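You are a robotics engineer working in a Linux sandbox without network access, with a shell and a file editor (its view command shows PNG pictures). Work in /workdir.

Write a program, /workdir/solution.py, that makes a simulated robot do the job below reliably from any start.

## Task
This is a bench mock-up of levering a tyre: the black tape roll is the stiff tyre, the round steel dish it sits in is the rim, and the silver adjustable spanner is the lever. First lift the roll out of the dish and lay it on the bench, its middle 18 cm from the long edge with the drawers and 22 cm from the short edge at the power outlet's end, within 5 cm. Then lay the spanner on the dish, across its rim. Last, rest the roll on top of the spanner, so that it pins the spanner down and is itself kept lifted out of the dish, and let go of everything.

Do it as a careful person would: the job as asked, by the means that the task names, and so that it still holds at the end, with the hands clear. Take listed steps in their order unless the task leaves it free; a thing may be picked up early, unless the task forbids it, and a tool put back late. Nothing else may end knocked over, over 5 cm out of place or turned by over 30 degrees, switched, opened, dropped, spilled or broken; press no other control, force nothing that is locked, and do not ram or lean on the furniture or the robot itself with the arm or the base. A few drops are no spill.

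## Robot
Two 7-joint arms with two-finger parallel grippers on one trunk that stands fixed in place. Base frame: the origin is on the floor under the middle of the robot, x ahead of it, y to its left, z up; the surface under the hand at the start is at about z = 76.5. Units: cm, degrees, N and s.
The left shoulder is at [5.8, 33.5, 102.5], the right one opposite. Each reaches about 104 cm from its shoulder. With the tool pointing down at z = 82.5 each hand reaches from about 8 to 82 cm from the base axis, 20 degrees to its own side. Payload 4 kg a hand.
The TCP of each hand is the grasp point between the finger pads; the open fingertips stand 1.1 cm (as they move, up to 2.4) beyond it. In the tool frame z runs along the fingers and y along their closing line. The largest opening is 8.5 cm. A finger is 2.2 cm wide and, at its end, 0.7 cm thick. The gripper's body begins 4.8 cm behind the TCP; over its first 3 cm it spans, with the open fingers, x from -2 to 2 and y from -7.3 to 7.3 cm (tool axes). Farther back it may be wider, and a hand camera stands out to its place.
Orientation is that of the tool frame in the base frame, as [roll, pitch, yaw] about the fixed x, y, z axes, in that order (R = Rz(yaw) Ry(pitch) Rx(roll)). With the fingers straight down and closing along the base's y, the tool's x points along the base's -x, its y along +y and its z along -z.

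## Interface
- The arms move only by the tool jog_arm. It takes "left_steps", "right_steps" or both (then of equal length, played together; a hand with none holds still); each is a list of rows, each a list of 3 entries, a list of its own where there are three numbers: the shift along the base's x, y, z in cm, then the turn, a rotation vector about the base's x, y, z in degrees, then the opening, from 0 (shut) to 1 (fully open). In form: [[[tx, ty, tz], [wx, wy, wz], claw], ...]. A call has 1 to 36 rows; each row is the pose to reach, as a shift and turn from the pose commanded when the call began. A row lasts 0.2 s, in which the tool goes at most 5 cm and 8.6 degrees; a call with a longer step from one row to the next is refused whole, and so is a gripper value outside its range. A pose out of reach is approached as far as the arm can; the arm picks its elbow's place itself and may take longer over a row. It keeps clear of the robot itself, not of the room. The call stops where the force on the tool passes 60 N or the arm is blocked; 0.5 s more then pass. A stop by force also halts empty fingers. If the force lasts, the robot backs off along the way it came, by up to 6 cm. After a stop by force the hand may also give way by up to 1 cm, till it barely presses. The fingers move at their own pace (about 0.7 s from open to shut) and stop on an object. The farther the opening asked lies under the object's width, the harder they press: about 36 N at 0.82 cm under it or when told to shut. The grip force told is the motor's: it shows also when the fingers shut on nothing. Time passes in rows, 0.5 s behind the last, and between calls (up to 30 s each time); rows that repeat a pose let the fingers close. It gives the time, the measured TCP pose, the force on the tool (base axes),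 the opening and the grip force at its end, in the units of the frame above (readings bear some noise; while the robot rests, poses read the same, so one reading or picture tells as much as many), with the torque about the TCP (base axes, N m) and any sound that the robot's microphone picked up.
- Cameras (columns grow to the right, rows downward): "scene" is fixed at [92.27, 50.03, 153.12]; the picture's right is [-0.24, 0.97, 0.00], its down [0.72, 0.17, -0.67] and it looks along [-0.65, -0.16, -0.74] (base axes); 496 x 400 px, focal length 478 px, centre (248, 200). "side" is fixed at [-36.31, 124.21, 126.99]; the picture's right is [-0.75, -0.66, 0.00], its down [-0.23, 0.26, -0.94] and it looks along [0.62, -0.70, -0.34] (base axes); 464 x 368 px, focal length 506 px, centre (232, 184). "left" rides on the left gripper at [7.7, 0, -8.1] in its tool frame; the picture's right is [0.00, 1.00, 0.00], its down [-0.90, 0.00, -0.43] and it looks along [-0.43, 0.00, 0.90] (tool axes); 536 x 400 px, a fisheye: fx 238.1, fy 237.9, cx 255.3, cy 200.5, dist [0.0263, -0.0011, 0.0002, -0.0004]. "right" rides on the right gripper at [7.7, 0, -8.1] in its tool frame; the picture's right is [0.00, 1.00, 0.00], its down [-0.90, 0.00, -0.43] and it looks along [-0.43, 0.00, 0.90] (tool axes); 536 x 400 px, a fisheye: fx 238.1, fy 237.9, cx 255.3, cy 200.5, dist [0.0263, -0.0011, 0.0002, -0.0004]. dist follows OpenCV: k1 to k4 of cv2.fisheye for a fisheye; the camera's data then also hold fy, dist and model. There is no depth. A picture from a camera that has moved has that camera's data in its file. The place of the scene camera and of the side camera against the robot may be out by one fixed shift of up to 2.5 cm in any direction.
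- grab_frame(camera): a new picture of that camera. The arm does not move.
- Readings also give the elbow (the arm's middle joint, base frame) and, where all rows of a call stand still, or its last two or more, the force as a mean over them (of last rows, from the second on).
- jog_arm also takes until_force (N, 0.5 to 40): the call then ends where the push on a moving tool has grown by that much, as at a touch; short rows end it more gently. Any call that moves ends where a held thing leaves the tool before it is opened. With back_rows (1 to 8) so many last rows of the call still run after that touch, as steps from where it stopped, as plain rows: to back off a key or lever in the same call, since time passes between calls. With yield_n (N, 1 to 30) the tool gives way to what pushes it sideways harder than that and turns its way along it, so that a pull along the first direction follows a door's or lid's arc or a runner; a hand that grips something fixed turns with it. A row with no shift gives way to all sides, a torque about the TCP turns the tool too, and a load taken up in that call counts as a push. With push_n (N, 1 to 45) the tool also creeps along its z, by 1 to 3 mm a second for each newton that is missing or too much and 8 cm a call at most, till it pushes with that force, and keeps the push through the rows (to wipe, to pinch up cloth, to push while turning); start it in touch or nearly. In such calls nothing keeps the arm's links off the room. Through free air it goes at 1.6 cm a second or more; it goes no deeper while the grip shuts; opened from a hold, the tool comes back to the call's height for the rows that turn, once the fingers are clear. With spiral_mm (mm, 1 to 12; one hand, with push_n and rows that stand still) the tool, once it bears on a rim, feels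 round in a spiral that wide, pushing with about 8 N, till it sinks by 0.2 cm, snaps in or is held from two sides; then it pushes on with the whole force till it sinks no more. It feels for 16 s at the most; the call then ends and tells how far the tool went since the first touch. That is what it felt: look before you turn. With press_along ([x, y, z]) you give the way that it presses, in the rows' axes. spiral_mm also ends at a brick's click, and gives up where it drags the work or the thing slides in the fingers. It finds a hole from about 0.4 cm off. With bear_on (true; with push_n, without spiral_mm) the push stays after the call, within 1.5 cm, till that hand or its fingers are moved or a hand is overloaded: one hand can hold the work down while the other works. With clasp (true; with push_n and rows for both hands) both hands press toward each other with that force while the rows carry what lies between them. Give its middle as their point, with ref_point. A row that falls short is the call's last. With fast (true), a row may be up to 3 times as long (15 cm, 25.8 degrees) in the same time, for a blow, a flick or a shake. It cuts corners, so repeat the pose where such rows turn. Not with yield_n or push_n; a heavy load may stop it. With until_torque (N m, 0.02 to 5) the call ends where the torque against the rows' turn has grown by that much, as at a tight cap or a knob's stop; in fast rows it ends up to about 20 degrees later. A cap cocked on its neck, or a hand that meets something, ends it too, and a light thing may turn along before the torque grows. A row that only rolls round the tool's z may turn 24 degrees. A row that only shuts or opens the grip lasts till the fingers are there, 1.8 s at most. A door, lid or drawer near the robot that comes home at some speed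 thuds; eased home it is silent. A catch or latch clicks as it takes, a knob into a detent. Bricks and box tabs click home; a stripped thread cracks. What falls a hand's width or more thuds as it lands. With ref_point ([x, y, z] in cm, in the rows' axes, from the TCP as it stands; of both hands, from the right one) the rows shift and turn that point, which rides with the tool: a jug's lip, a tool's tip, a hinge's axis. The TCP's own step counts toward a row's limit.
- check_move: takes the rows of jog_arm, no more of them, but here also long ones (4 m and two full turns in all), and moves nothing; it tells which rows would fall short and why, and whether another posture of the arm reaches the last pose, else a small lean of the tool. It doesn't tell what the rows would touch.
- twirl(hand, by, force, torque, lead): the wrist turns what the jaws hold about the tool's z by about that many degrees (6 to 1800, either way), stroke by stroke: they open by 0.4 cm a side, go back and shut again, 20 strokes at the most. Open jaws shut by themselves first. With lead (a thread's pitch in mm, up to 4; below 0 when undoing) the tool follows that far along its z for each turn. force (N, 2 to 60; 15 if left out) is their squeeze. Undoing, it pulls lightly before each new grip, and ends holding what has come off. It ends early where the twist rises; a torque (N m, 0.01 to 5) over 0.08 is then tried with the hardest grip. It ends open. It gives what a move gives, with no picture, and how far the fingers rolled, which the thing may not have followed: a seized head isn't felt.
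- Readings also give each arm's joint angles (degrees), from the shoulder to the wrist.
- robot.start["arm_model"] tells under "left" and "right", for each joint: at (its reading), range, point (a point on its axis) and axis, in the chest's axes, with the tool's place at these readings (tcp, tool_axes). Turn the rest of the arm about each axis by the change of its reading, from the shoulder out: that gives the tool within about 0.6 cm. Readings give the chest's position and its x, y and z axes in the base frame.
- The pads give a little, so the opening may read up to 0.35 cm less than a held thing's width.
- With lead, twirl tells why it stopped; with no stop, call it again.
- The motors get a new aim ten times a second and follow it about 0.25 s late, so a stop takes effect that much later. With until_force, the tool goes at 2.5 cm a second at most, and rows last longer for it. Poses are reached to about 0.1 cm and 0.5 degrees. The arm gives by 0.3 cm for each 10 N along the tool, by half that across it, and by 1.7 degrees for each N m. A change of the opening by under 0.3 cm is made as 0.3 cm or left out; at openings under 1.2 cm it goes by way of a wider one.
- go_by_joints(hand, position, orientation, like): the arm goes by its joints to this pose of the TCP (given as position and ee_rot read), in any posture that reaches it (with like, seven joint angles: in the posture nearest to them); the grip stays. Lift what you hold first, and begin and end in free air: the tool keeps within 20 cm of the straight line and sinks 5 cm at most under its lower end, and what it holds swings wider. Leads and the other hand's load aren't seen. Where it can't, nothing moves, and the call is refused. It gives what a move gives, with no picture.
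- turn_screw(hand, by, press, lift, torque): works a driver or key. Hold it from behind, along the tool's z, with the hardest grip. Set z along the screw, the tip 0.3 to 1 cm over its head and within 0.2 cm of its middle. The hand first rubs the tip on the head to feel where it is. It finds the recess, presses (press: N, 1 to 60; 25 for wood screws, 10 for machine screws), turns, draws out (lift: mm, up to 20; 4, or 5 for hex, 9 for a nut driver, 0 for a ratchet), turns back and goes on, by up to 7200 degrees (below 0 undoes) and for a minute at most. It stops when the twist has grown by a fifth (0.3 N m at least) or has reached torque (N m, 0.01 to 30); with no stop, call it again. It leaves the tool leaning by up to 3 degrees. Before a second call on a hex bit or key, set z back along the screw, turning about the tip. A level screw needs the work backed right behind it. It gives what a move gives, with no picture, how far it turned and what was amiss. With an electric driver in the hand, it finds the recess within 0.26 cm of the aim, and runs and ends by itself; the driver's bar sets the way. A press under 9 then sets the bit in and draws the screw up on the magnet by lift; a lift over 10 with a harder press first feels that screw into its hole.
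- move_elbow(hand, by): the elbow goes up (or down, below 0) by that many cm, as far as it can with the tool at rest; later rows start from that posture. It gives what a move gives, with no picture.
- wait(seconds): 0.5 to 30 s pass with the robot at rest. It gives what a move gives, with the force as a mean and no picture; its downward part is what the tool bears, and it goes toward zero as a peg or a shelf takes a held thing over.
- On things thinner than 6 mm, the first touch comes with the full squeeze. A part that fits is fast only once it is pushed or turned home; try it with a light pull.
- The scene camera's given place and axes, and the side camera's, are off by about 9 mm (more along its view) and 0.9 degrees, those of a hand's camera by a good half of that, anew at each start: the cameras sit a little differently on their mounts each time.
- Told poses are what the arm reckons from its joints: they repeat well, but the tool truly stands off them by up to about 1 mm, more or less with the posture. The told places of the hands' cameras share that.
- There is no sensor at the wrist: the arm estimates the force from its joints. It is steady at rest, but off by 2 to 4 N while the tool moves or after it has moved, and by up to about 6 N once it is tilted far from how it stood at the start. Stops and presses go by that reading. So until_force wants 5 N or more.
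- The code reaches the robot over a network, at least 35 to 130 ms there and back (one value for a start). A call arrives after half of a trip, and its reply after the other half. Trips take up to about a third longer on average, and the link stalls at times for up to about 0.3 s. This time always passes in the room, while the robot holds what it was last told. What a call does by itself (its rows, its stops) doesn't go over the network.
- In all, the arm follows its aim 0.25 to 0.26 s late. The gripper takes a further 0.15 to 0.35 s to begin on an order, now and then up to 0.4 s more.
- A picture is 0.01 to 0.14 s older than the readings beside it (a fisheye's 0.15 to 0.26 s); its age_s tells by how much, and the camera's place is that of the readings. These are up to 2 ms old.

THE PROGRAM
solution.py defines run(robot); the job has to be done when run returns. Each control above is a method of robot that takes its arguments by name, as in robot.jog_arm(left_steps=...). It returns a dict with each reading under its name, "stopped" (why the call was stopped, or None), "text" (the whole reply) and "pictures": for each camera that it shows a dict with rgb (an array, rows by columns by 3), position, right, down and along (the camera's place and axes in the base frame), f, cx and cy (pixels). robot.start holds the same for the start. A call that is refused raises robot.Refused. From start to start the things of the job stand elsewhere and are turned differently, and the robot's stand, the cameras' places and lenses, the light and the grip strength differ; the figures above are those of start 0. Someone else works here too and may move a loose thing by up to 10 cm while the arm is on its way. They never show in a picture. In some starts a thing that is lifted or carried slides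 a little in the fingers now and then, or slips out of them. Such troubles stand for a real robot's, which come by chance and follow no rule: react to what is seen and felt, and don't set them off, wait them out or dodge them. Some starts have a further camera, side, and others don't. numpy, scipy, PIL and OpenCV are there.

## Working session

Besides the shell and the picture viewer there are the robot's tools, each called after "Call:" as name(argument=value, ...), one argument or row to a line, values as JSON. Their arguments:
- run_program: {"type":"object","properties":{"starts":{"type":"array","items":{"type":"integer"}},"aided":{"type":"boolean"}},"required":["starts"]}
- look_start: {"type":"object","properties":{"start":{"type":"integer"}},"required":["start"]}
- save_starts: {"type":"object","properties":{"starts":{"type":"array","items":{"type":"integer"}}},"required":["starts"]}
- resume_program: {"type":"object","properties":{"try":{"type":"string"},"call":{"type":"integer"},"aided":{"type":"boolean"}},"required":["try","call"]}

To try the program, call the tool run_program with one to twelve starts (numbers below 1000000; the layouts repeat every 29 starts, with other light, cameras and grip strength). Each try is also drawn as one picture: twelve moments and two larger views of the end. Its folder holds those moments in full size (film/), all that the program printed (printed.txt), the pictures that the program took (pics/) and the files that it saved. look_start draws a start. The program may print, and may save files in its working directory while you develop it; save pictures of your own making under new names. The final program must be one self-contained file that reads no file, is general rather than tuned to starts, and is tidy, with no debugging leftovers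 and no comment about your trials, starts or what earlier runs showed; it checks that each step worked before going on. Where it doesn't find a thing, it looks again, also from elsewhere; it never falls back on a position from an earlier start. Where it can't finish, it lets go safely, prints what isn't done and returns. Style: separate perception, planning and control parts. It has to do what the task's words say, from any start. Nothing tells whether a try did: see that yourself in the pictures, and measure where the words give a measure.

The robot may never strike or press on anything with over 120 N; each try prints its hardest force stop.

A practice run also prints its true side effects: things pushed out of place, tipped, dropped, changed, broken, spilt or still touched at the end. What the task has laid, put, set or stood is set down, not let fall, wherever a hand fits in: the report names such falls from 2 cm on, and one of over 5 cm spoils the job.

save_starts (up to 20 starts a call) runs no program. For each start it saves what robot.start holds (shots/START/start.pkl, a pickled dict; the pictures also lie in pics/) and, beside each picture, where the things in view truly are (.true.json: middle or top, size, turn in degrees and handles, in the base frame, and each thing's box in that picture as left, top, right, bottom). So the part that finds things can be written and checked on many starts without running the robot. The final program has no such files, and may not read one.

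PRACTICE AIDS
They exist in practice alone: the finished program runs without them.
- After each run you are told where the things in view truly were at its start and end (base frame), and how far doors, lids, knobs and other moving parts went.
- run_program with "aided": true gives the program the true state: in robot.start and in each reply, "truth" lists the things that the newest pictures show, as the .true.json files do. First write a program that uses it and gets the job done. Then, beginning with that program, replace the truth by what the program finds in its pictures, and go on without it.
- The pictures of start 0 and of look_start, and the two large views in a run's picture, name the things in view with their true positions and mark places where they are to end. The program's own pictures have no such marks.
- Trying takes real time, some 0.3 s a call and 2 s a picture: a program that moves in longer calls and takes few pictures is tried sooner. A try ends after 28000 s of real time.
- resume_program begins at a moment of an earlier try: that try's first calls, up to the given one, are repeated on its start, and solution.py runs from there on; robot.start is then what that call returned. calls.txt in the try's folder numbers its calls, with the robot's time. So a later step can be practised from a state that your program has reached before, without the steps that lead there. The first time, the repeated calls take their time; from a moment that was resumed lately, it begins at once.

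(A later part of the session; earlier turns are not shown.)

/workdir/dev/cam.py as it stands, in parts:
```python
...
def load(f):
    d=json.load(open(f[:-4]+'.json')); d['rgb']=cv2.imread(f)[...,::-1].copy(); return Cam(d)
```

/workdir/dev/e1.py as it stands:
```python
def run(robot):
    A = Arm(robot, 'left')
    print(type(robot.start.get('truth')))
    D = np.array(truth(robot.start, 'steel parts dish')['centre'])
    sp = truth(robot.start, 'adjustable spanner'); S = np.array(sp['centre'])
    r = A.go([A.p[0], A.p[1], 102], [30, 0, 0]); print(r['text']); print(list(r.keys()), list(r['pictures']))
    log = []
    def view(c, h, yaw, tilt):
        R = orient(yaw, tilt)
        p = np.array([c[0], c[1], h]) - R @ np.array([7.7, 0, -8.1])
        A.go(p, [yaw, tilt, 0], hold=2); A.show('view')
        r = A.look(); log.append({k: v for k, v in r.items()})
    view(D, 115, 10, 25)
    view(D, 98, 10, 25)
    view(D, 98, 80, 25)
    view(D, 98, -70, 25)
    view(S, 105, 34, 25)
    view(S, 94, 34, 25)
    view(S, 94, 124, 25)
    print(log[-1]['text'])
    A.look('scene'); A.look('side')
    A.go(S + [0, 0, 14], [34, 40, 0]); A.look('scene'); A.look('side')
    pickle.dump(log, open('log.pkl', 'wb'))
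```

Call:
run_program(
  starts=[0],
  aided=true,
)

```text
start 0: the program ran to its end; ended at 96 s after 81 calls; force stops 0; side effects: none; picture: runs/007_start0/film.png
truly, at the start (base frame, cm): gaffer tape roll middle [44.0, 43.0, 79.1], turned -90.0 degrees; workbench front top [36.0, 69.0, 76.5], turned -90.0 degrees; adjustable spanner middle [38.1, 66.9, 77.3], turned -146.0 degrees; steel parts dish middle [44.0, 43.0, 78.6], turned -90.0 degrees; medium lag bolt middle [57.0, 52.7, 77.3], turned -90.0 degrees; short lag bolt middle [61.5, 54.2, 77.3], turned -90.0 degrees; grey thermometer trigger middle [54.9, 78.7, 78.6], slid to -0.0 (shut 0.0, open 0.7); infrared thermometer middle [56.1, 77.2, 78.6], turned 180.0 degrees; impact socket middle [68.0, 68.0, 78.4], turned -90.0 degrees; impact socket middle [66.5, 74.0, 78.5], turned -90.0 degrees; flat washer middle [68.5, 48.0, 76.6], turned -90.0 degrees; middle bench drawer middle [38.2, 69.5, 65.5], slid to 0.0 (shut 0.0, open 32.0); flat washer middle [69.3, 43.8, 76.6], turned -90.0 degrees; wood chip middle [74.0, 66.5, 76.6], turned 53.0 degrees; flat washer middle [68.5, 39.6, 76.6], turned -90.0 degrees; wood chip middle [75.0, 80.0, 77.8], turned 50.0 degrees
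truly, at the end (base frame, cm): gaffer tape roll middle [41.0, 21.0, 77.7], turned -89.0 degrees; workbench front top [36.0, 69.0, 76.5], turned -90.0 degrees; adjustable spanner middle [38.1, 66.9, 77.3], turned -146.0 degrees; steel parts dish middle [44.3, 41.4, 78.6], turned -91.0 degrees; medium lag bolt middle [57.0, 52.7, 77.3], turned -90.0 degrees; short lag bolt middle [61.5, 54.2, 77.3], turned -90.0 degrees; middle bench drawer middle [38.2, 69.5, 65.5], slid to 0.0 (shut 0.0, open 32.0); grey thermometer trigger middle [54.9, 78.7, 78.6], slid to -0.0 (shut 0.0, open 0.7); infrared thermometer middle [56.1, 77.2, 78.6], turned 180.0 degrees; flat washer middle [68.5, 48.0, 76.6], turned -90.0 degrees; impact socket middle [68.0, 68.0, 78.4], turned -90.0 degrees; flat washer middle [69.3, 43.8, 76.6], turned -90.0 degrees; impact socket middle [66.5, 74.0, 78.5], turned -90.0 degrees; flat washer middle [68.5, 39.6, 76.6], turned -90.0 degrees; right bench drawer middle [38.2, 27.7, 65.5], slid to 0.0 (shut 0.0, open 32.0); wood chip middle [75.0, 80.0, 77.8], turned 50.0 degrees
truly, parts that move: grey thermometer trigger slides from 0 (shut) to 7 (open) mm: -0 at the start, -0 to -0 on the way, -0 at the end; middle bench drawer slides from 0 (shut) to 320 (open) mm: 0 at the start, 0 to 0 on the way, 0 at the end; right bench drawer slides from 0 (shut) to 320 (open) mm: 0 at the start, 0 to 0 on the way, 0 at the end
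1 39.96 81.22] w 0.0 F [-0.4, 0.3, 0.0]  roll ([44.0, 42.4, 79.1], 0) dish [44.0, 43.0, 78.6] 0
push 3.3 [43.94 39.85 81.18] w 0.0 F [0.1, 1.6, 0.5]  roll ([43.9, 42.3, 79.1], 0) dish [44.0, 43.0, 78.6] 0
push 3.6 [44.   39.28 81.21] w 0.0 F [1.0, 1.5, 2.0]  roll ([44.0, 41.8, 79.1], 0) dish [44.0, 42.4, 78.6] 0
push 3.9 [44.01 39.2  81.23] w 0.0 F [0.4, 3.0, 1.9]  roll ([44.0, 41.7, 79.1], 0) dish [44.0, 42.3, 78.6] 0
push 4.2 [44.01 38.82 81.21] w 0.0 F [-0.2, 3.4, 2.6]  roll ([44.0, 41.3, 79.1], 0) dish [44.0, 41.9, 78.6] 0
in [43.96 45.95 80.86] w 2.6 F [-1.0, -0.3, 0.9]  roll ([44.0, 41.3, 79.1], 0) dish [44.0, 41.9, 78.6] 0
grip [43.96 45.96 80.86] w 1.96 F [-1.3, 0.7, 0.6]  roll ([44.0, 41.3, 79.1], 0) dish [44.0, 41.9, 78.6] 0
lift [44.01 45.95 88.79] w 1.96 F [-0.3, -0.8, -1.6]  roll ([44.1, 41.3, 87.0], 0) dish [44.0, 41.9, 78.6] 0
carried [40.95 25.67 87.99] w 1.96 F [-0.1, -0.9, -1.6]  roll ([41.0, 21.0, 86.2], 0) dish [44.0, 41.9, 78.6] 0
down [40.95 25.66 79.44] w 1.96 F [-1.7, -0.5, 3.1] stop roll ([41.0, 21.0, 77.7], 0) dish [44.0, 41.9, 78.6] 0
free [40.97 25.61 89.46] w 3.39 F [0.5, -1.2, -0.4]  roll ([41.0, 21.0, 77.7], 0) dish [44.0, 41.9, 78.6] 0
wall 80.4 [44.1  48.62 82.91] w 0.0 F [-0.8, -2.0, 2.0]  roll ([41.0, 21.0, 77.7], 0) dish [44.0, 42.1, 78.7] 2
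   centre-line gap [0.1  6.52]
wall 80.0 [44.07 35.46 82.4 ] w 0.0 F [-1.3, 2.1, 0.9]  roll ([41.0, 21.0, 77.7], 0) dish [44.1, 41.7, 78.7] 2
   centre-line gap [-0.03 -6.24]
wall 79.5 [44.13 48.48 81.97] w 0.0 F [-0.8, -3.0, 2.2]  roll ([41.0, 21.0, 77.7], 0) dish [44.1, 42.5, 78.8] 3
   centre-line gap [0.03 5.98]
wall 79.0 [44.17 35.71 81.41] w 0.0 F [-0.2, 1.8, 1.9]  roll ([41.0, 21.0, 77.7], 0) dish [44.2, 41.5, 78.9] 5
   centre-line gap [-0.03 -5.79]
wall 78.5 [44.27 48.27 80.99] w 0.0 F [-0.5, -2.6, 2.7]  roll ([41.0, 21.0, 77.7], 0) dish [44.3, 42.7, 78.8] 3
   centre-line gap [-0.03  5.57]
wall 78.2 [44.32 35.97 80.68] w 0.0 F [-0.9, 3.0, 1.4]  roll ([41.0, 21.0, 77.7], 0) dish [44.3, 41.4, 78.9] 4
   centre-line gap [ 0.02 -5.43]
rim 7.0 [44.38 48.49 83.06] w 0.0 F [0.4, -1.3, 1.6] stop roll ([41.0, 21.0, 77.7], 0) dish [44.3, 41.4, 78.6] 0
rim 7.6 [44.38 49.05 83.04] w 0.0 F [-1.7, 0.5, 4.2] stop roll ([41.0, 21.0, 77.7], 0) dish [44.3, 41.4, 78.6] 0
rim 8.2 [44.27 49.63 82.47] w 0.0 F [0.3, -1.4, 2.3] stop roll ([41.0, 21.0, 77.7], 0) dish [44.3, 41.4, 78.6] 0
bench [40.99 54.96 78.85] w 0.0 F [-0.2, -0.2, 0.8] stop roll ([41.0, 21.0, 77.7], 0) dish [44.3, 41.4, 78.6] 0
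```

```bash
cd /workdir; cat runs/007*/printed.txt | head -12
```

```text
floor [43.99 43.02 80.26] w 0.0 F [-0.3, -0.6, 0.8] stop roll ([44.0, 43.0, 79.1], 0) dish [44.0, 43.0, 78.6] 0
push 3.0 [44.01 39.96 81.22] w 0.0 F [-0.4, 0.3, 0.0]  roll ([44.0, 42.4, 79.1], 0) dish [44.0, 43.0, 78.6] 0
push 3.3 [43.94 39.85 81.18] w 0.0 F [0.1, 1.6, 0.5]  roll ([43.9, 42.3, 79.1], 0) dish [44.0, 43.0, 78.6] 0
push 3.6 [44.   39.28 81.21] w 0.0 F [1.0, 1.5, 2.0]  roll ([44.0, 41.8, 79.1], 0) dish [44.0, 42.4, 78.6] 0
push 3.9 [44.01 39.2  81.23] w 0.0 F [0.4, 3.0, 1.9]  roll ([44.0, 41.7, 79.1], 0) dish [44.0, 42.3, 78.6] 0
push 4.2 [44.01 38.82 81.21] w 0.0 F [-0.2, 3.4, 2.6]  roll ([44.0, 41.3, 79.1], 0) dish [44.0, 41.9, 78.6] 0
in [43.96 45.95 80.86] w 2.6 F [-1.0, -0.3, 0.9]  roll ([44.0, 41.3, 79.1], 0) dish [44.0, 41.9, 78.6] 0
grip [43.96 45.96 80.86] w 1.96 F [-1.3, 0.7, 0.6]  roll ([44.0, 41.3, 79.1], 0) dish [44.0, 41.9, 78.6] 0
lift [44.01 45.95 88.79] w 1.96 F [-0.3, -0.8, -1.6]  roll ([44.1, 41.3, 87.0], 0) dish [44.0, 41.9, 78.6] 0
carried [40.95 25.67 87.99] w 1.96 F [-0.1, -0.9, -1.6]  roll ([41.0, 21.0, 86.2], 0) dish [44.0, 41.9, 78.6] 0
down [40.95 25.66 79.44] w 1.96 F [-1.7, -0.5, 3.1] stop roll ([41.0, 21.0, 77.7], 0) dish [44.0, 41.9, 78.6] 0
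free [40.97 25.61 89.46] w 3.39 F [0.5, -1.2, -0.4]  roll ([41.0, 21.0, 77.7], 0) dish [44.0, 41.9, 78.6] 0
```

```bash
cd /workdir; mkdir -p src; cat > src/00_head.py <<'E'
"""Lift the tape roll out of the dish, lay the spanner across the dish, rest the roll on the spanner.

Parts: known shapes, geometry, perception, planning, control, and the job that ties them together.
Units are cm, degrees and N; places are in the robot's base frame.
"""
import itertools
import math
from dataclasses import dataclass, replace

import cv2
import numpy as np
from scipy.optimize import least_squares, minimize
from scipy.spatial.transform import Rotation

# ======================================================================================
# Known shapes
# ======================================================================================

BENCH_Z = 76.5
REST_FROM_FRONT, REST_FROM_END = 18.0, 22.0     # where the roll is to be laid on the bench

ROLL_OUTER, ROLL_INNER, ROLL_HEIGHT = 5.6, 3.8, 2.4
ROLL_GRIP_RADIUS, ROLL_GRIP_WIDTH = 4.62, 1.96  # middle and width of the wall between flat pads

DISH_RADIUS, DISH_HEIGHT, DISH_FLOOR = 7.6, 4.2, 1.4
DISH_SLACK = 0.57                               # how far a centred roll can slide in the dish

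SPANNER_HALF_LENGTH, HEAD_HEIGHT, HANDLE_WIDTH = 10.4, 1.5, 2.3
SPANNER_SEAT = 0.5      # the point of the spanner's axis that goes over the dish's middle
SPANNER_SLOPE = 3.0     # the roll's slope when it bridges the thick head and the thin handle

FULL_OPENING = 8.5
WRIST_TO_TCP = 31.0
CAMERA_AT = np.array([7.7, 0.0, -8.1])          # hand camera in the tool frame
CAMERA_PITCH = 25.5                             # it looks straight down at this tilt of the tool

UP = np.array([0.0, 0.0, 1.0])


class Setback(Exception):
    """A step did not work; the job takes a new look and tries again."""


# ======================================================================================
# Geometry
# ======================================================================================

def wrap(angle):
    return (angle + 180.0) % 360.0 - 180.0


def heading(yaw):
    """Level unit vector(s) at this yaw."""
    yaw = np.radians(yaw)
    return np.stack([np.cos(yaw), np.sin(yaw), np.zeros_like(yaw)], -1)


def yaw_of(vector):
    vector = np.asarray(vector)
    return np.degrees(np.arctan2(vector[..., 1], vector[..., 0]))


def at_height(point, z):
    return np.array([point[0], point[1], z], float)


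def level_gap(a, b):
    return np.linalg.norm((np.asarray(a) - b)[..., :2], axis=-1)


def tool_axes(yaw, tilt, bank=0.0):
    """Tool frame(s): camera side towards yaw, fingers leaning that way by tilt from straight down."""
    angles = np.stack(np.broadcast_arrays(yaw, -np.asarray(tilt), 180.0 + np.asarray(bank)), -1)
    return Rotation.from_euler("ZYX", angles, degrees=True).as_matrix()


@dataclass(frozen=True)
class Pose:
    """Place and orientation of the TCP."""
    at: np.ndarray
    yaw: float
    tilt: float
    bank: float = 0.0

    @classmethod
    def of(cls, at, axes):
        yaw, pitch, bank = Rotation.from_matrix(axes @ np.diag([1.0, -1.0, -1.0])).as_euler("ZYX", degrees=True)
        return cls(np.array(at, float), yaw, -pitch, bank)

    @property
    def axes(self):
        return tool_axes(self.yaw, self.tilt, self.bank)

    def shifted(self, by):
        return replace(self, at=self.at + by)

    def raised(self, by):
        return self.shifted(by * UP)

    def turned(self, about, yaw):
        """The pose after a turn to this yaw round the upright through a point."""
        turn = Rotation.from_euler("z", yaw - self.yaw, degrees=True)
        return replace(self, at=about + turn.apply(self.at - about), yaw=yaw)


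def finger_length(opening):
    """How far the fingertips stand beyond the TCP; they swing out on links as the jaws shut."""
    return math.sqrt(5.715 ** 2 - (opening / 2 - 0.49) ** 2) - 3.33


def hand_outline(opening):
    """Outermost points of the hand in the tool frame: fingertips first (4), then the rest."""
    tip, half = finger_length(opening), opening / 2
    pairs = [(1.1, half + 0.7, tip), (1.1, half + 1.1, tip - 2.0), (1.4, half + 2.0, tip - 4.3),
             (2.0, min(half + 4.5, 7.3), -4.8), (6.0, 2.5, -8.0), (3.3, 3.3, -13.0)]
    points = [(sx * x, sy * y, z) for x, y, z in pairs for sx in (-1, 1) for sy in (-1, 1)]
    return np.array(points + [(10.0, -2.0, -8.0), (10.0, 2.0, -8.0)])


@dataclass(frozen=True)
class Ring:
    """The roll or the dish: the middle of its top face and the way that this faces."""
    top: np.ndarray
    normal: np.ndarray
    score: float = 1.0

    @property
    def lean(self):
        return math.degrees(math.acos(min(1.0, self.normal[2])))


@dataclass(frozen=True)
class Spanner:
    """The spanner lying flat: the middle of its underside and the yaw of its head."""
    foot: np.ndarray
    yaw: float
    score: float = 1.0

    def point(self, along):
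        return self.foot + np.multiply.outer(along, heading(self.yaw))

    def coordinates(self, point):
        """How far a point lies along the spanner's axis and beside it."""
        return (point - self.foot) @ heading(self.yaw), (point - self.foot) @ heading(self.yaw + 90.0)


E
cat > src/20_plan.py <<'E'
# ======================================================================================
# Planning
# ======================================================================================

def grid(*ranges):
    """Every combination of the given values, as flat arrays."""
    return [a.ravel() for a in np.meshgrid(*[np.asarray(r, float) for r in ranges], indexing="ij")]


def cheapest(cost, allowed, what):
    if not allowed.any():
        raise Setback(f"no way to reach {what}")
    return int(np.argmin(np.where(allowed, cost, np.inf)))


def pinch_place(point, axes, opening):
    """TCP place(s) that put the fingertips' lowest corner at the point's height, the pads over it."""
    along, across = axes[..., 2], axes[..., 0]
    place = point - along * (finger_length(opening) - 0.5) + across * 0.6 * across[..., 2:]
    lowest = along[..., 2] * finger_length(opening) - 1.1 * np.abs(across[..., 2])
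    place[..., 2] = np.asarray(point)[..., 2] - lowest
    return place


class Planner:
    """Chooses poses for one arm that it can reach with its elbow and wrist well inside their ranges."""

    NEAR, FAR = 27.5, 71.3      # shoulder to wrist
    TWIST = 125.0               # of the camera side, from pointing away from the shoulder

    def __init__(self, shoulder):
        self.shoulder = shoulder

    def outward(self, point):
        return yaw_of(point - self.shoulder)

    def stretch(self, at, axes):
        return np.linalg.norm(at - WRIST_TO_TCP * axes[..., 2] - self.shoulder, axis=-1)

    def reaches(self, at, axes, lift=0.0):
        """Whether the poses are within reach, also when raised by lift."""
        wrist = at - WRIST_TO_TCP * axes[..., 2]
        allowed = np.abs(wrap(yaw_of(axes[..., 0]) - self.outward(wrist))) < self.TWIST
        allowed &= level_gap(wrist, self.shoulder) > 18.0
        for height in {0.0, lift}:
            stretch = self.stretch(at + height * UP, axes)
            allowed &= (stretch > self.NEAR) & (stretch < self.FAR + 0.08 * height)
        return allowed

    def least_tilt(self, point, lift):
        """The least tilt with which the TCP comfortably gets to a point."""
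        tilt = np.arange(0.0, 60.0)
        stretch = self.stretch(point + lift * UP, tool_axes(self.outward(point), tilt))
        return tilt[cheapest(tilt, stretch < self.FAR - 1.0, "that far")]

    def view(self, target, distance, yaw=None, slant=0.0):
        """A pose whose camera looks at the target, as nearly from this distance, yaw and slant as can be."""
        yaw = self.outward(target) if yaw is None else yaw
        turn, tilt, extra = grid(np.arange(-180, 180, 5), np.arange(-15, 76, 5), np.arange(-9, 16, 3))
        axes = tool_axes(yaw + turn, tilt)
        sight = tool_axes(yaw + turn, tilt - CAMERA_PITCH + 5.0)[..., 2]
        at = target - sight * (distance + extra)[:, None] - axes @ CAMERA_AT
        lowest = at[:, 2] + (axes[:, 2] @ hand_outline(FULL_OPENING).T).min(-1)
        cost = (turn / 25) ** 2 + ((tilt - CAMERA_PITCH + 5.0 - slant) / 12) ** 2 + (extra / 4) ** 2
        i = cheapest(cost, self.reaches(at, axes) & (lowest > BENCH_Z + 9.5), "a viewpoint")
        return Pose(at[i], yaw + turn[i], tilt[i])

    def roll_grip(self, roll, dish, destination):
        """A pinch on the roll's wall that can also be set down at the destination.

        Gives the pose and the level direction from the roll's middle to the fingers.
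        """
        least = self.least_tilt(at_height(destination, destination[2] + 2.0), 3.0)
        turn, tilt, side = grid(np.arange(-180, 180, 5), least + np.arange(0, 31, 2), (-1, 1))
        yaw = self.outward(roll.top) + turn
        axes, spoke = tool_axes(yaw, tilt), heading(yaw + 90.0 * side)
        in_dish = level_gap(roll.top, dish.top) < 1.5
        point = roll.top + ROLL_GRIP_RADIUS * spoke - (1.7 if in_dish else 2.0) * UP
        at = pinch_place(point, axes, ROLL_GRIP_WIDTH)
        cost = (turn / 45) ** 2 + (tilt / 10) ** 2 + 0.02 * self.stretch(at, axes)
        if in_dish:
            cost += 40.0 * np.maximum((spoke @ (roll.top - dish.top)) - 0.1, 0.0)
        else:
            cost += 3.0 * np.maximum(DISH_RADIUS + 7.0 - level_gap(at, dish.top), 0.0)
        i = cheapest(cost, self.reaches(at, axes, 6.0), "the roll")
        return Pose(at[i], yaw[i], tilt[i]), spoke[i]

    def spanner_grip(self, spanner, dish):
        """A pinch across the handle, near the balance point and as square to it as the reach allows."""
        least = self.least_tilt(dish.top + 2.5 * UP, 3.0)
        along, flip, skew, tilt = grid(np.arange(-8.5, 1.6, 1.0), (0, 180), np.arange(-48, 49, 3),
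                                       np.arange(least, 59, 2))
        yaw = spanner.yaw + flip + skew
        axes = tool_axes(yaw, tilt)
        at = pinch_place(spanner.point(along) + 0.2 * UP, axes, HANDLE_WIDTH)
        outline = at[:, None] + np.einsum("nij,kj->nki", axes, hand_outline(6.0))
        on_dish = (level_gap(outline, dish.top) < DISH_RADIUS + 0.8) & (outline[..., 2] < dish.top[2] + 0.5)
        allowed = self.reaches(at, axes, 6.0) & ~on_dish.any(-1) & (outline[:, 4:, 2].min(-1) > BENCH_Z + 1.2)
        cost = (np.abs(skew) / 4 + ((along - 1.5) / 2.2) ** 2 + (tilt / 22) ** 2 + np.maximum(tilt - 45, 0) / 2
                + (wrap(yaw - self.outward(spanner.foot)) / 100) ** 2)
        i = cheapest(cost, allowed, "the spanner")
        return Pose(at[i], yaw[i], tilt[i])

    def set_down(self, pose, anchor, target, yaws, lift, what):
        """The pose that brings a point of the held thing to the target, at the first yaw within reach."""
        for yaw in yaws:
            result = pose.turned(anchor, yaw).shifted(target - anchor)
            if self.reaches(result.at, result.axes, lift):
                return result
        raise Setback(f"no way to reach {what}")

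    def yaws_near(self, yaw):
        return [yaw + turn for turn in sorted(range(-180, 180, 5), key=abs)]


E
cat > src/30_ctrl.py <<'E'
# ======================================================================================
# Control
# ======================================================================================

def shoulder_of(reading, hand):
    joint = reading["arm_model"][hand]["point"][1]
    return np.array(reading["chest position"]) + np.array(joint) @ np.array(reading["chest axes"])


class Arm:
    """Moves one arm along straight lines and works its gripper."""

    def __init__(self, robot, hand):
        self.robot, self.hand = robot, hand
        self.reading = robot.start
        self.shoulder = shoulder_of(robot.start, hand)
        self.claw = min(1.0, self.opening / FULL_OPENING)

    @property
    def pose(self):
        axes = Rotation.from_euler("xyz", self.reading[self.hand + "_ee_rot"], degrees=True).as_matrix()
        return Pose.of(self.reading[self.hand + "_position"], axes)

    @property
    def opening(self):
        return self.reading[self.hand + "_gripper_width"]

    @property
    def squeeze(self):
        return self.reading[self.hand + "_grasp_force"]

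    def _jog(self, poses, **options):
        now = self.pose
        rows = [[(p.at - now.at).tolist(),
                 Rotation.from_matrix(p.axes @ now.axes.T).as_rotvec(degrees=True).tolist(), self.claw]
                for p in poses]
        self.reading = self.robot.jog_arm(**{self.hand + "_steps": rows}, **options)
        return self.reading["stopped"]

    def _line(self, goal, step):
        """Poses from here to the goal; the hand turns the way that keeps its last joint in range."""
        now = self.pose
        turn = wrap(goal.yaw - now.yaw)
        swing = wrap(yaw_of(goal.at - self.shoulder) - yaw_of(now.at - self.shoulder))
        last_joint = self.reading[self.hand + "_joint angles"][6] + swing - turn
        turn += 360.0 * round(last_joint / 360.0)
        change = np.array([turn, goal.tilt - now.tilt, goal.bank - now.bank])
        rows = max(np.linalg.norm(goal.at - now.at) / step, np.linalg.norm(change) / min(7.0, 4.0 * step), 1.0)
        return [Pose(now.at + t * (goal.at - now.at), *([now.yaw, now.tilt, now.bank] + t * change))
                for t in np.linspace(0.0, 1.0, math.ceil(rows) + 1)[1:]]

    def move(self, goal, step=3.5, touch=None):
        """Go to the goal, step cm a row. With touch (N), stop at a contact and tell whether there was one."""
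        poses = self._line(goal, step)
        options = {"until_force": touch} if touch else {}
        while poses:
            count = 34 if abs(poses[-1].yaw - poses[0].yaw) < 150.0 else 20
            part, poses = poses[:count], poses[count:]
            stopped = self._jog(part if poses else part + part[-1:] * 2, **options)
            if stopped and touch and "force" in stopped:
                return True
            if stopped:
                raise Setback(f"the arm {stopped.split(';')[0]}")
        if np.linalg.norm(self.pose.at - goal.at) > 1.5:
            raise Setback("the arm fell short of its aim")
        return False

    def travel(self, goal):
        """Go to the goal over the top of whatever stands on the bench."""
        safe = BENCH_Z + 12.0
        if self.pose.at[2] < safe - 0.5:
            self.move(self.pose.raised(safe - self.pose.at[2]), step=2.0)
        if goal.at[2] < safe - 0.5:
            self.move(goal.raised(safe - goal.at[2]))
            self.move(goal, step=2.0)
        else:
            self.move(goal)

    def set_opening(self, width):
        if abs(width / FULL_OPENING - self.claw) > 0.01:
            self.claw = width / FULL_OPENING
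            self._jog([self.pose] * 3)


E
cat > dev/j1.py <<'E'
import pickle
def truth(r, name):
    for x in r.get('truth') or []:
        if x['name'] == name: return x
def run(robot):
    arm = Arm(robot, 'left'); other = Arm(robot, 'right'); pl = Planner(arm.shoulder)
    log = []; W = {}
    def note(r):
        for n in ['gaffer tape roll', 'adjustable spanner', 'steel parts dish', 'workbench front']:
            if truth(r, n): W[n] = truth(r, n)
    note(robot.start)
    roll = lambda: Ring(np.array(W['gaffer tape roll']['centre']) + 1.2 * UP, UP)
    dish = lambda: Ring(np.array(W['steel parts dish']['centre']) + 2.1 * UP, UP)
    span = lambda: Spanner(np.array(W['adjustable spanner']['centre']) - 0.8 * UP, W['adjustable spanner']['yaw'])
    def look(tag, cam='left'):
        r = robot.grab_frame(camera=cam); note(r)
        log.append(dict(tag=tag, pic=r['pictures'][cam], truth=dict(W), opening=arm.opening, pose=(arm.pose.at, arm.pose.axes)))
        p = arm.pose; s = W['adjustable spanner']; t = W['gaffer tape roll']
        print(tag, 't%.0f' % r['time_s'], p.at, 'y%.1f t%.1f' % (p.yaw, p.tilt), 'w', arm.opening, 'q4', arm.reading['left_joint angles'][3], 'R', t['centre'], t['tilt'], 'S', s['centre'], s['yaw'], s['tilt'], 'D', W['steel parts dish']['centre'])
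    try:
        other.move(Pose(np.array([30., -52, 108]), other.pose.yaw - 40, 0))
        d = dish().top; o = pl.outward(d)
        for k, (dist, turn, slant) in enumerate([(32, 0, 0), (20, 60, 0), (20, -60, 0), (20, 0, -20)]):
            arm.travel(pl.view(d, dist, o + turn, slant)); look('cal%d' % k)
        by = W['workbench front']['yaw']; u = heading(by + 90); v = heading(by + 180)
        b = at_height(W['workbench front']['top'], BENCH_Z)
        goal = b + 5 * u - 48 * v
        for k, back in enumerate([18, 34]):
            arm.travel(pl.view(at_height(d, BENCH_Z) - back * v - 8 * u, 42)); look('bench%d' % k)
        def take_roll(dest):
            for k in range(3):
                arm.set_opening(8.5)
                g, spoke = pl.roll_grip(roll(), dish(), dest)
                arm.travel(pl.view(roll().top, 20, g.yaw)); look('rollview')
                g, spoke = pl.roll_grip(roll(), dish(), dest); before = roll().top
                inside = level_gap(roll().top, dish().top) < 1.5
                arm.set_opening(2.7 if inside else 4.0)
                arm.travel(g.raised(4.0)); look('rollpre')
                if level_gap(before, roll().top) < 0.2: break
            if inside:
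                arm.move(g.raised(1.5), step=0.5, touch=10)
                end = g.shifted((dish().top - roll().top) * [1, 1, 0] - DISH_SLACK * spoke)
                print(arm.move(end.raised(0.7), step=0.2, touch=10), arm.move(end, step=0.2, touch=10))
            else: print(arm.move(g, step=0.5, touch=10))
            arm.set_opening(0); look('rollgrip')
        take_roll(goal)
        arm.move(arm.pose.raised(4.0), step=0.8); look('rolllift')
        down = pl.set_down(arm.pose, roll().top, goal + 2.4 * UP, pl.yaws_near(pl.outward(goal)), 5, 'goal')
        arm.move(down.raised(5.4), step=1.5); arm.move(down.raised(1.0), step=1); look('rollhover')
        print(arm.move(down.raised(-1), step=0.12, touch=5)); look('rolldown')
        arm.set_opening(3.6); arm.move(arm.pose.raised(5), step=1); arm.set_opening(8.5)
        arm.travel(pl.view(goal, 23)); look('rolllaid')
        for k in range(3):
            g = pl.spanner_grip(span(), dish())
            arm.travel(pl.view(span().foot, 25, g.yaw)); look('spanview')
            g = pl.spanner_grip(span(), dish()); before = span().foot
            print('grip', g, span().coordinates(g.at), wrap(2 * (g.yaw - span().yaw)) / 2)
            arm.travel(g.raised(4.0)); look('spanpre')
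            if level_gap(before, span().foot) < 0.2: break
        arm.set_opening(5.5)
        print(arm.move(g, step=0.5, touch=10)); look('spanin')
        arm.set_opening(0); look('spangrip')
        arm.move(arm.pose.raised(5.5), step=0.8); look('spanlift')
        down = pl.set_down(arm.pose, span().point(SPANNER_SEAT), dish().top, pl.yaws_near(pl.outward(d)), 3, 'dish')
        arm.move(down.raised(1.5), step=1.5); look('spanhover')
        down = pl.set_down(arm.pose, span().point(SPANNER_SEAT), dish().top, [arm.pose.yaw], 0, 'dish')
        arm.move(down.raised(1.0), step=0.5)
        print(arm.move(down.raised(-1), step=0.12, touch=5)); look('spandown')
        arm.set_opening(5); arm.move(arm.pose.raised(5), step=1); arm.set_opening(8.5)
        arm.travel(pl.view(dish().top, 22)); look('spanlaid')
        take_roll(dish().top + 2 * UP)
        arm.move(arm.pose.raised(6.8), step=0.8); look('rolllift')
        sy = span().yaw + (0 if abs(wrap(span().yaw - pl.outward(d))) < 90 else 180)
        down = pl.set_down(arm.pose, roll().top, span().point(SPANNER_SEAT) + 3.7 * UP, pl.yaws_near(sy), 3, 'dish')
        arm.move(down.raised(1.3), step=1.5); look('stackhover')
        print(arm.move(down.raised(-1), step=0.12, touch=5)); look('stackdown')
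        arm.set_opening(3.6); look('stackopen'); arm.move(arm.pose.raised(5), step=1); arm.set_opening(8.5)
        arm.travel(pl.view(dish().top + 3 * UP, 22)); look('stacked')
        robot.wait(seconds=5); look('end'); look('end', 'scene')
        print('offset', span().coordinates(roll().top))
    except Setback as e:
        print('SETBACK', e); look('fail')
    pickle.dump(log, open('log.pkl', 'wb'))
E
cat src/00_head.py src/20_plan.py src/30_ctrl.py dev/j1.py > solution.py; python3 -c "
import solution as s, numpy as np
print(s.finger_length(8.5),s.finger_length(2),s.finger_length(0))
import json,glob,pickle
st=pickle.load(open('shots/0/start.pkl','rb'))
pl=s.Planner(s.shoulder_of(st,'left'))
for i in range(29):
    T={}
    for f in glob.glob(f'shots/{i}/pics/*.true.json'):
        for t in json.load(open(f))['things']: T[t['name']]=t
    sp=s.Spanner(np.array(T['adjustable spanner']['centre'])-[0,0,.8],T['adjustable spanner']['yaw']); d=s.Ring(np.array(T['steel parts dish']['centre'])+[0,0,2.1],s.UP)
    g=pl.spanner_grip(sp,d); r,_=pl.roll_grip(s.Ring(d.top-[0,0,.4],s.UP),d,d.top)
    print(i,'along %.1f skew %.0f tilt %.0f'%(sp.coordinates(g.at+g.axes[:,2]*1.9)[0],s.wrap(2*(g.yaw-sp.yaw))/2,g.tilt),'roll',round(r.yaw-pl.outward(d.top)),r.tilt, end=' | ')
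"
```

```text
0.97390810775509 2.3621986086221556 2.36395512802832
0 along 1.5 skew 0 tilt 0 roll 0 0.0 | 1 along 1.7 skew 0 tilt 14 roll 0 8.0 | 2 along 1.6 skew 0 tilt 12 roll 0 5.0 | 3 along 1.2 skew -18 tilt 42 roll 0 8.0 | 4 along 1.2 skew 0 tilt 28 roll 0 8.0 | 5 along 1.3 skew 0 tilt 20 roll 0 5.0 | 6 along 1.6 skew 0 tilt 10 roll 0 0.0 | 7 along 1.2 skew -24 tilt 41 roll 0 3.0 | 8 along 1.4 skew 0 tilt 6 roll 0 5.0 | 9 along 1.5 skew 0 tilt 0 roll 0 0.0 | 10 along 1.4 skew 0 tilt 6 roll 0 5.0 | 11 along 1.6 skew 0 tilt 10 roll 0 5.0 | 12 along 1.2 skew -3 tilt 42 roll 0 8.0 | 13 along 1.5 skew 0 tilt 3 roll 0 3.0 | 14 along 1.8 skew -21 tilt 36 roll 0 14.0 | 15 along 1.7 skew 0 tilt 16 roll 0 8.0 | 16 along 1.2 skew 9 tilt 42 roll 0 14.0 | 17 along 1.7 skew 0 tilt 23 roll 0 17.0 | 18 along 1.5 skew 0 tilt 0 roll 0 0.0 | 19 along 1.2 skew 0 tilt 34 roll 0 14.0 | 20 along 1.5 skew 0 tilt 0 roll 0 0.0 | 21 along 1.3 skew 0 tilt 14 roll 0 8.0 | 22 along 1.2 skew 0 tilt 30 roll 0 8.0 | 23 along 1.8 skew -18 tilt 44 roll 0 12.0 | 24 along 1.8 skew -27 tilt 38 roll 0 0.0 | 25 along 1.6 skew 0 tilt 8 roll 0 8.0 | 26 along 1.6 skew 0 tilt 12 roll 0 0.0 | 27 along 1.5 skew 0 tilt 0 roll 0 0.0 | 28 along 1.2 skew 21 tilt 42 roll 0 12.0 | 
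```

Call:
run_program(
  starts=[3,9,17,24],
  aided=true,
)

```text
start 3: the program crashed; ended at 11 s after 3 calls; force stops 0; side effects: none; picture: runs/008_start3/film.png
truly, at the start (base frame, cm): gaffer tape roll middle [72.1, 2.8, 79.1], turned -135.0 degrees; workbench front top [84.8, 26.9, 76.5], turned -135.0 degrees; adjustable spanner middle [93.2, 27.7, 77.3], turned -128.0 degrees; steel parts dish middle [72.1, 2.8, 78.6], turned -135.0 degrees; right bench drawer middle [57.2, -3.9, 65.5], slid to 0.0 (shut 0.0, open 32.0); battery charger middle [78.5, -34.6, 81.8], turned -135.0 degrees; flat washer middle [87.0, -16.9, 76.6], turned -135.0 degrees
truly, at the end (base frame, cm): gaffer tape roll middle [72.1, 2.8, 79.1], turned -135.0 degrees; workbench front top [84.8, 26.9, 76.5], turned -135.0 degrees; adjustable spanner middle [93.2, 27.7, 77.3], turned -128.0 degrees; steel parts dish middle [72.1, 2.8, 78.6], turned -135.0 degrees; medium lag bolt middle [88.2, 0.5, 77.3], turned -135.0 degrees; short lag bolt middle [92.4, -1.6, 77.3], turned -135.0 degrees; flat washer middle [87.0, -16.9, 76.6], turned -135.0 degrees; flat washer middle [93.0, -10.9, 76.6], turned -135.0 degrees; flat washer middle [90.6, -14.5, 76.6], turned -135.0 degrees; right bench drawer middle [57.2, -3.9, 65.5], slid to 0.0 (shut 0.0, open 32.0)
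truly, parts that move: right bench drawer slides from 0 (shut) to 320 (open) mm: 0 at the start, 0 to 0 on the way, 0 at the end
Traceback (most recent call last):
  File "solution.py", line 369, in run
    arm.travel(pl.view(d, dist, o + turn, slant)); look('cal%d' % k)
                                                   ~~~~^^^^^^^^^^^^^
  File "solution.py", line 364, in look
    print(tag, 't%.0f' % r['time_s'], p.at, 'y%.1f t%.1f' % (p.yaw, p.tilt), 'w', arm.opening, 'q4', arm.reading['left_joint angles'][3], 'R', t['centre'], t['tilt'], 'S', s['centre'], s['yaw'], s['tilt'], 'D', W['steel parts dish']['centre'])
                         ~^^^^^^^^^^
KeyError: 'time_s'

start 9: the program crashed; ended at 11 s after 4 calls; force stops 0; side effects: none; picture: runs/008_start9/film.png
truly, at the start (base frame, cm): gaffer tape roll middle [44.0, 43.0, 79.1], turned -90.0 degrees; workbench front top [36.0, 69.0, 76.5], turned -90.0 degrees; adjustable spanner middle [26.3, 52.4, 77.3], turned 81.0 degrees; steel parts dish middle [44.0, 43.0, 78.6], turned -90.0 degrees; medium lag bolt middle [57.0, 52.7, 77.3], turned -90.0 degrees; short lag bolt middle [61.5, 54.2, 77.3], turned -90.0 degrees; flat washer middle [68.5, 48.0, 76.6], turned -90.0 degrees; impact socket middle [68.0, 68.0, 78.4], turned -90.0 degrees; grey thermometer trigger middle [54.9, 78.7, 78.6], slid to -0.0 (shut 0.0, open 0.7); flat washer middle [69.3, 43.8, 76.6], turned -90.0 degrees; infrared thermometer middle [56.1, 77.2, 78.6], turned 180.0 degrees; impact socket middle [66.5, 74.0, 78.5], turned -90.0 degrees; flat washer middle [68.5, 39.6, 76.6], turned -90.0 degrees; wood chip middle [74.0, 66.5, 76.6], turned 53.0 degrees; middle bench drawer middle [38.2, 69.5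, 65.5], slid to 0.0 (shut 0.0, open 32.0); battery pack middle [83.9, 44.2, 78.9], turned 70.0 degrees
truly, at the end (base frame, cm): gaffer tape roll middle [44.0, 43.0, 79.1], turned -90.0 degrees; workbench front top [36.0, 69.0, 76.5], turned -90.0 degrees; adjustable spanner middle [26.3, 52.4, 77.3], turned 81.0 degrees; steel parts dish middle [44.0, 43.0, 78.6], turned -90.0 degrees; medium lag bolt middle [57.0, 52.7, 77.3], turned -90.0 degrees; short lag bolt middle [61.5, 54.2, 77.3], turned -90.0 degrees; flat washer middle [68.5, 39.6, 76.6], turned -90.0 degrees; flat washer middle [68.5, 48.0, 76.6], turned -90.0 degrees; flat washer middle [69.3, 43.8, 76.6], turned -90.0 degrees; right bench drawer middle [38.2, 27.7, 65.5], slid to 0.0 (shut 0.0, open 32.0)
truly, parts that move: grey thermometer trigger slides from 0 (shut) to 7 (open) mm: -0 at the start, -0 to -0 on the way, -0 at the end; middle bench drawer slides from 0 (shut) to 320 (open) mm: 0 at the start, 0 to 0 on the way, 0 at the end; right bench drawer slides from 0 (shut) to 320 (open) mm: 0 at the start, 0 to 0 on the way, 0 at the end
Traceback (most recent call last):
  File "solution.py", line 369, in run
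    arm.travel(pl.view(d, dist, o + turn, slant)); look('cal%d' % k)
                                                   ~~~~^^^^^^^^^^^^^
  File "solution.py", line 364, in look
    print(tag, 't%.0f' % r['time_s'], p.at, 'y%.1f t%.1f' % (p.yaw, p.tilt), 'w', arm.opening, 'q4', arm.reading['left_joint angles'][3], 'R', t['centre'], t['tilt'], 'S', s['centre'], s['yaw'], s['tilt'], 'D', W['steel parts dish']['centre'])
                         ~^^^^^^^^^^
KeyError: 'time_s'

start 17: the program crashed; ended at 11 s after 3 calls; force stops 0; side effects: none; picture: runs/008_start17/film.png
truly, at the start (base frame, cm): gaffer tape roll middle [75.7, -0.7, 79.1], turned -135.0 degrees; workbench front top [88.4, 23.4, 76.5], turned -135.0 degrees; adjustable spanner middle [86.3, 31.7, 77.3], turned 21.0 degrees; steel parts dish middle [75.7, -0.7, 78.6], turned -135.0 degrees
truly, at the end (base frame, cm): gaffer tape roll middle [75.7, -0.7, 79.1], turned -135.0 degrees; workbench front top [88.4, 23.4, 76.5], turned -135.0 degrees; adjustable spanner middle [86.3, 31.7, 77.3], turned 21.0 degrees; steel parts dish middle [75.7, -0.7, 78.6], turned -135.0 degrees; medium lag bolt middle [91.7, -3.0, 77.3], turned -135.0 degrees; short lag bolt middle [95.9, -5.2, 77.3], turned -135.0 degrees; flat washer middle [90.6, -20.4, 76.6], turned -135.0 degrees; flat washer middle [96.5, -14.5, 76.6], turned -135.0 degrees; flat washer middle [94.1, -18.0, 76.6], turned -135.0 degrees
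truly, parts that move: right bench drawer slides from 0 (shut) to 320 (open) mm: 0 at the start, 0 to 0 on the way, 0 at the end
Traceback (most recent call last):
  File "solution.py", line 369, in run
    arm.travel(pl.view(d, dist, o + turn, slant)); look('cal%d' % k)
                                                   ~~~~^^^^^^^^^^^^^
  File "solution.py", line 364, in look
    print(tag, 't%.0f' % r['time_s'], p.at, 'y%.1f t%.1f' % (p.yaw, p.tilt), 'w', arm.opening, 'q4', arm.reading['left_joint angles'][3], 'R', t['centre'], t['tilt'], 'S', s['centre'], s['yaw'], s['tilt'], 'D', W['steel parts dish']['centre'])
                         ~^^^^^^^^^^
KeyError: 'time_s'

start 24: the program crashed; ended at 10 s after 3 calls; force stops 0; side effects: none; picture: runs/008_start24/film.png
truly, at the start (base frame, cm): gaffer tape roll middle [65.1, 2.8, 79.1], turned -135.0 degrees; workbench front top [77.8, 26.9, 76.5], turned -135.0 degrees; adjustable spanner middle [87.0, 35.8, 77.3], turned 82.0 degrees; steel parts dish middle [65.1, 2.8, 78.6], turned -135.0 degrees; battery charger plug middle [69.5, -53.9, 82.9], turned -135.0 degrees; battery charger cord middle [69.1, -48.5, 77.3]; battery charger middle [71.4, -34.6, 81.8], turned -135.0 degrees
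truly, at the end (base frame, cm): gaffer tape roll middle [65.1, 2.8, 79.1], turned -135.0 degrees; workbench front top [77.8, 26.9, 76.5], turned -135.0 degrees; adjustable spanner middle [87.0, 35.8, 77.3], turned 82.0 degrees; steel parts dish middle [65.1, 2.8, 78.6], turned -135.0 degrees; medium lag bolt middle [81.1, 0.5, 77.3], turned -135.0 degrees; short lag bolt middle [85.3, -1.6, 77.3], turned -135.0 degrees; flat washer middle [80.0, -16.9, 76.6], turned -135.0 degrees; flat washer middle [85.9, -10.9, 76.6], turned -135.0 degrees; flat washer middle [83.5, -14.5, 76.6], turned -135.0 degrees
truly, parts that move: right bench drawer slides from 0 (shut) to 320 (open) mm: 0 at the start, 0 to 0 on the way, 0 at the end
Traceback (most recent call last):
  File "solution.py", line 369, in run
    arm.travel(pl.view(d, dist, o + turn, slant)); look('cal%d' % k)
                                                   ~~~~^^^^^^^^^^^^^
  File "solution.py", line 364, in look
    print(tag, 't%.0f' % r['time_s'], p.at, 'y%.1f t%.1f' % (p.yaw, p.tilt), 'w', arm.opening, 'q4', arm.reading['left_joint angles'][3], 'R', t['centre'], t['tilt'], 'S', s['centre'], s['yaw'], s['tilt'], 'D', W['steel parts dish']['centre'])
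                         ~^^^^^^^^^^
KeyError: 'time_s'
```

```bash
cd /workdir; sed -i "s/r\['time_s'\], p.at/arm.reading['time_s'], p.at/" dev/j1.py; sed -i "1a import builtins\n_f = open('trace.txt', 'w')\ndef print(*a): builtins.print(*a, file=_f, flush=True)" dev/j1.py; cat src/00_head.py src/20_plan.py src/30_ctrl.py dev/j1.py > solution.py
```

```text
(no output)
```

Call:
run_program(
  starts=[3,24],
  aided=true,
)

```text
start 3: the program ran to its end; ended at 12 s after 5 calls; force stops 0; side effects: none; picture: runs/009_start3/film.png
truly, at the start (base frame, cm): gaffer tape roll middle [72.1, 2.8, 79.1], turned -135.0 degrees; workbench front top [84.8, 26.9, 76.5], turned -135.0 degrees; adjustable spanner middle [93.2, 27.7, 77.3], turned -128.0 degrees; steel parts dish middle [72.1, 2.8, 78.6], turned -135.0 degrees; right bench drawer middle [57.2, -3.9, 65.5], slid to 0.0 (shut 0.0, open 32.0); battery charger middle [78.5, -34.6, 81.8], turned -135.0 degrees; flat washer middle [87.0, -16.9, 76.6], turned -135.0 degrees
truly, at the end (base frame, cm): gaffer tape roll middle [72.1, 2.8, 79.1], turned -135.0 degrees; workbench front top [84.8, 26.9, 76.5], turned -135.0 degrees; adjustable spanner middle [93.2, 27.7, 77.3], turned -128.0 degrees; steel parts dish middle [72.1, 2.8, 78.6], turned -135.0 degrees; medium lag bolt middle [88.2, 0.5, 77.3], turned -135.0 degrees; short lag bolt middle [92.4, -1.6, 77.3], turned -135.0 degrees; flat washer middle [87.0, -16.9, 76.6], turned -135.0 degrees; flat washer middle [93.0, -10.9, 76.6], turned -135.0 degrees; flat washer middle [90.6, -14.5, 76.6], turned -135.0 degrees; right bench drawer middle [57.2, -3.9, 65.5], slid to 0.0 (shut 0.0, open 32.0)
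truly, parts that move: right bench drawer slides from 0 (shut) to 320 (open) mm: 0 at the start, 0 to 0 on the way, 0 at the end

start 24: the program ran to its end; ended at 11 s after 5 calls; force stops 0; side effects: none; picture: runs/009_start24/film.png
truly, at the start (base frame, cm): gaffer tape roll middle [65.1, 2.8, 79.1], turned -135.0 degrees; workbench front top [77.8, 26.9, 76.5], turned -135.0 degrees; adjustable spanner middle [87.0, 35.8, 77.3], turned 82.0 degrees; steel parts dish middle [65.1, 2.8, 78.6], turned -135.0 degrees; battery charger plug middle [69.5, -53.9, 82.9], turned -135.0 degrees; battery charger cord middle [69.1, -48.5, 77.3]; battery charger middle [71.4, -34.6, 81.8], turned -135.0 degrees
truly, at the end (base frame, cm): gaffer tape roll middle [65.1, 2.8, 79.1], turned -135.0 degrees; workbench front top [77.8, 26.9, 76.5], turned -135.0 degrees; adjustable spanner middle [87.0, 35.8, 77.3], turned 82.0 degrees; steel parts dish middle [65.1, 2.8, 78.6], turned -135.0 degrees; medium lag bolt middle [81.1, 0.5, 77.3], turned -135.0 degrees; short lag bolt middle [85.3, -1.6, 77.3], turned -135.0 degrees; flat washer middle [80.0, -16.9, 76.6], turned -135.0 degrees; flat washer middle [85.9, -10.9, 76.6], turned -135.0 degrees; flat washer middle [83.5, -14.5, 76.6], turned -135.0 degrees; impact socket middle [99.7, 3.6, 78.4], turned -135.0 degrees; battery charger middle [71.4, -34.6, 81.8], turned -135.0 degrees; grey thermometer trigger middle [97.9, 20.4, 78.6], slid to -0.0 (shut 0.0, open 0.7)
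truly, parts that move: right bench drawer slides from 0 (shut) to 320 (open) mm: 0 at the start, 0 to 0 on the way, 0 at the end; grey thermometer trigger slides from 0 (shut) to 7 (open) mm: -0 at the start, -0 to -0 on the way, -0 at the end
```

```bash
cd /workdir; cat runs/012*/trace.txt | cut -c1-170; grep -A8 "^grip" runs/013*/trace.txt | cut -c1-170; tail -2 runs/013*/trace.txt
```

```text
cat: 'runs/012*/trace.txt': No such file or directory
grep: runs/013*/trace.txt: No such file or directory
tail: cannot open 'runs/013*/trace.txt' for reading: No such file or directory
```

```bash
cd /workdir; cat runs/009*/trace.txt | cut -c1-270
```

```text
cal0 t9 [ 61.37   4.62 102.47] y-26.9 t20.1 w 8.53 q4 75.0 R [65.1, 2.8, 79.1] 0 S [87.0, 35.8, 77.3] 82.0 0 D [65.1, 2.8, 78.6]
SETBACK the arm fell short of its aim
fail t11 [61.49  3.45 98.46] y-6.9 t20.1 w 8.53 q4 76.7 R [65.1, 2.8, 79.1] 0 S [87.0, 35.8, 77.3] 82.0 0 D [65.1, 2.8, 78.6]
cal0 t11 [ 68.41   4.72 102.47] y-24.1 t20.2 w 8.5 q4 58.9 R [72.1, 2.8, 79.1] 0 S [93.2, 27.7, 77.3] -128.0 0 D [72.1, 2.8, 78.6]
SETBACK the arm fell short of its aim
fail t12 [ 68.41   4.72 102.5 ] y-24.1 t20.2 w 8.5 q4 58.9 R [72.1, 2.8, 79.1] 0 S [93.2, 27.7, 77.3] -128.0 0 D [72.1, 2.8, 78.6]
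```

```bash
cd /workdir; cat runs/009_start3/calls.txt; sed -i "s/print('SETBACK', e);/print('SETBACK', e, arm.reading['text']);/" dev/j1.py; cat src/00_head.py src/20_plan.py src/30_ctrl.py dev/j1.py > solution.py;  python3 -c "
import solution as s, numpy as np,pickle
st=pickle.load(open('shots/3/start.pkl','rb'))
pl=s.Planner(s.shoulder_of(st,'left'))
d=np.array([72.1,2.8,80.7]); g=pl.view(d,20,pl.outward(d)+60); print(g, pl.stretch(g.at,g.axes))
"; rm trace.txt
```

```text
1 4.7 s jog_arm
2 10.8 s jog_arm
3 10.9 s grab_frame
4 11.8 s jog_arm
5 11.9 s grab_frame
Pose(at=array([68.60916288,  0.30510521, 90.45417313]), yaw=np.float64(35.55332178184561), tilt=np.float64(20.0), bank=0.0) 68.16776526382439
```

Call:
run_program(
  starts=[3],
  aided=true,
)

```text
start 3: the program ran to its end; ended at 12 s after 5 calls; force stops 0; side effects: none; picture: runs/010_start3/film.png
truly, at the start (base frame, cm): gaffer tape roll middle [72.1, 2.8, 79.1], turned -135.0 degrees; workbench front top [84.8, 26.9, 76.5], turned -135.0 degrees; adjustable spanner middle [93.2, 27.7, 77.3], turned -128.0 degrees; steel parts dish middle [72.1, 2.8, 78.6], turned -135.0 degrees; right bench drawer middle [57.2, -3.9, 65.5], slid to 0.0 (shut 0.0, open 32.0); battery charger middle [78.5, -34.6, 81.8], turned -135.0 degrees; flat washer middle [87.0, -16.9, 76.6], turned -135.0 degrees
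truly, at the end (base frame, cm): gaffer tape roll middle [72.1, 2.8, 79.1], turned -135.0 degrees; workbench front top [84.8, 26.9, 76.5], turned -135.0 degrees; adjustable spanner middle [93.2, 27.7, 77.3], turned -128.0 degrees; steel parts dish middle [72.1, 2.8, 78.6], turned -135.0 degrees; medium lag bolt middle [88.2, 0.5, 77.3], turned -135.0 degrees; short lag bolt middle [92.4, -1.6, 77.3], turned -135.0 degrees; flat washer middle [87.0, -16.9, 76.6], turned -135.0 degrees; flat washer middle [93.0, -10.9, 76.6], turned -135.0 degrees; flat washer middle [90.6, -14.5, 76.6], turned -135.0 degrees; right bench drawer middle [57.2, -3.9, 65.5], slid to 0.0 (shut 0.0, open 32.0)
truly, parts that move: right bench drawer slides from 0 (shut) to 320 (open) mm: 0 at the start, 0 to 0 on the way, 0 at the end
```

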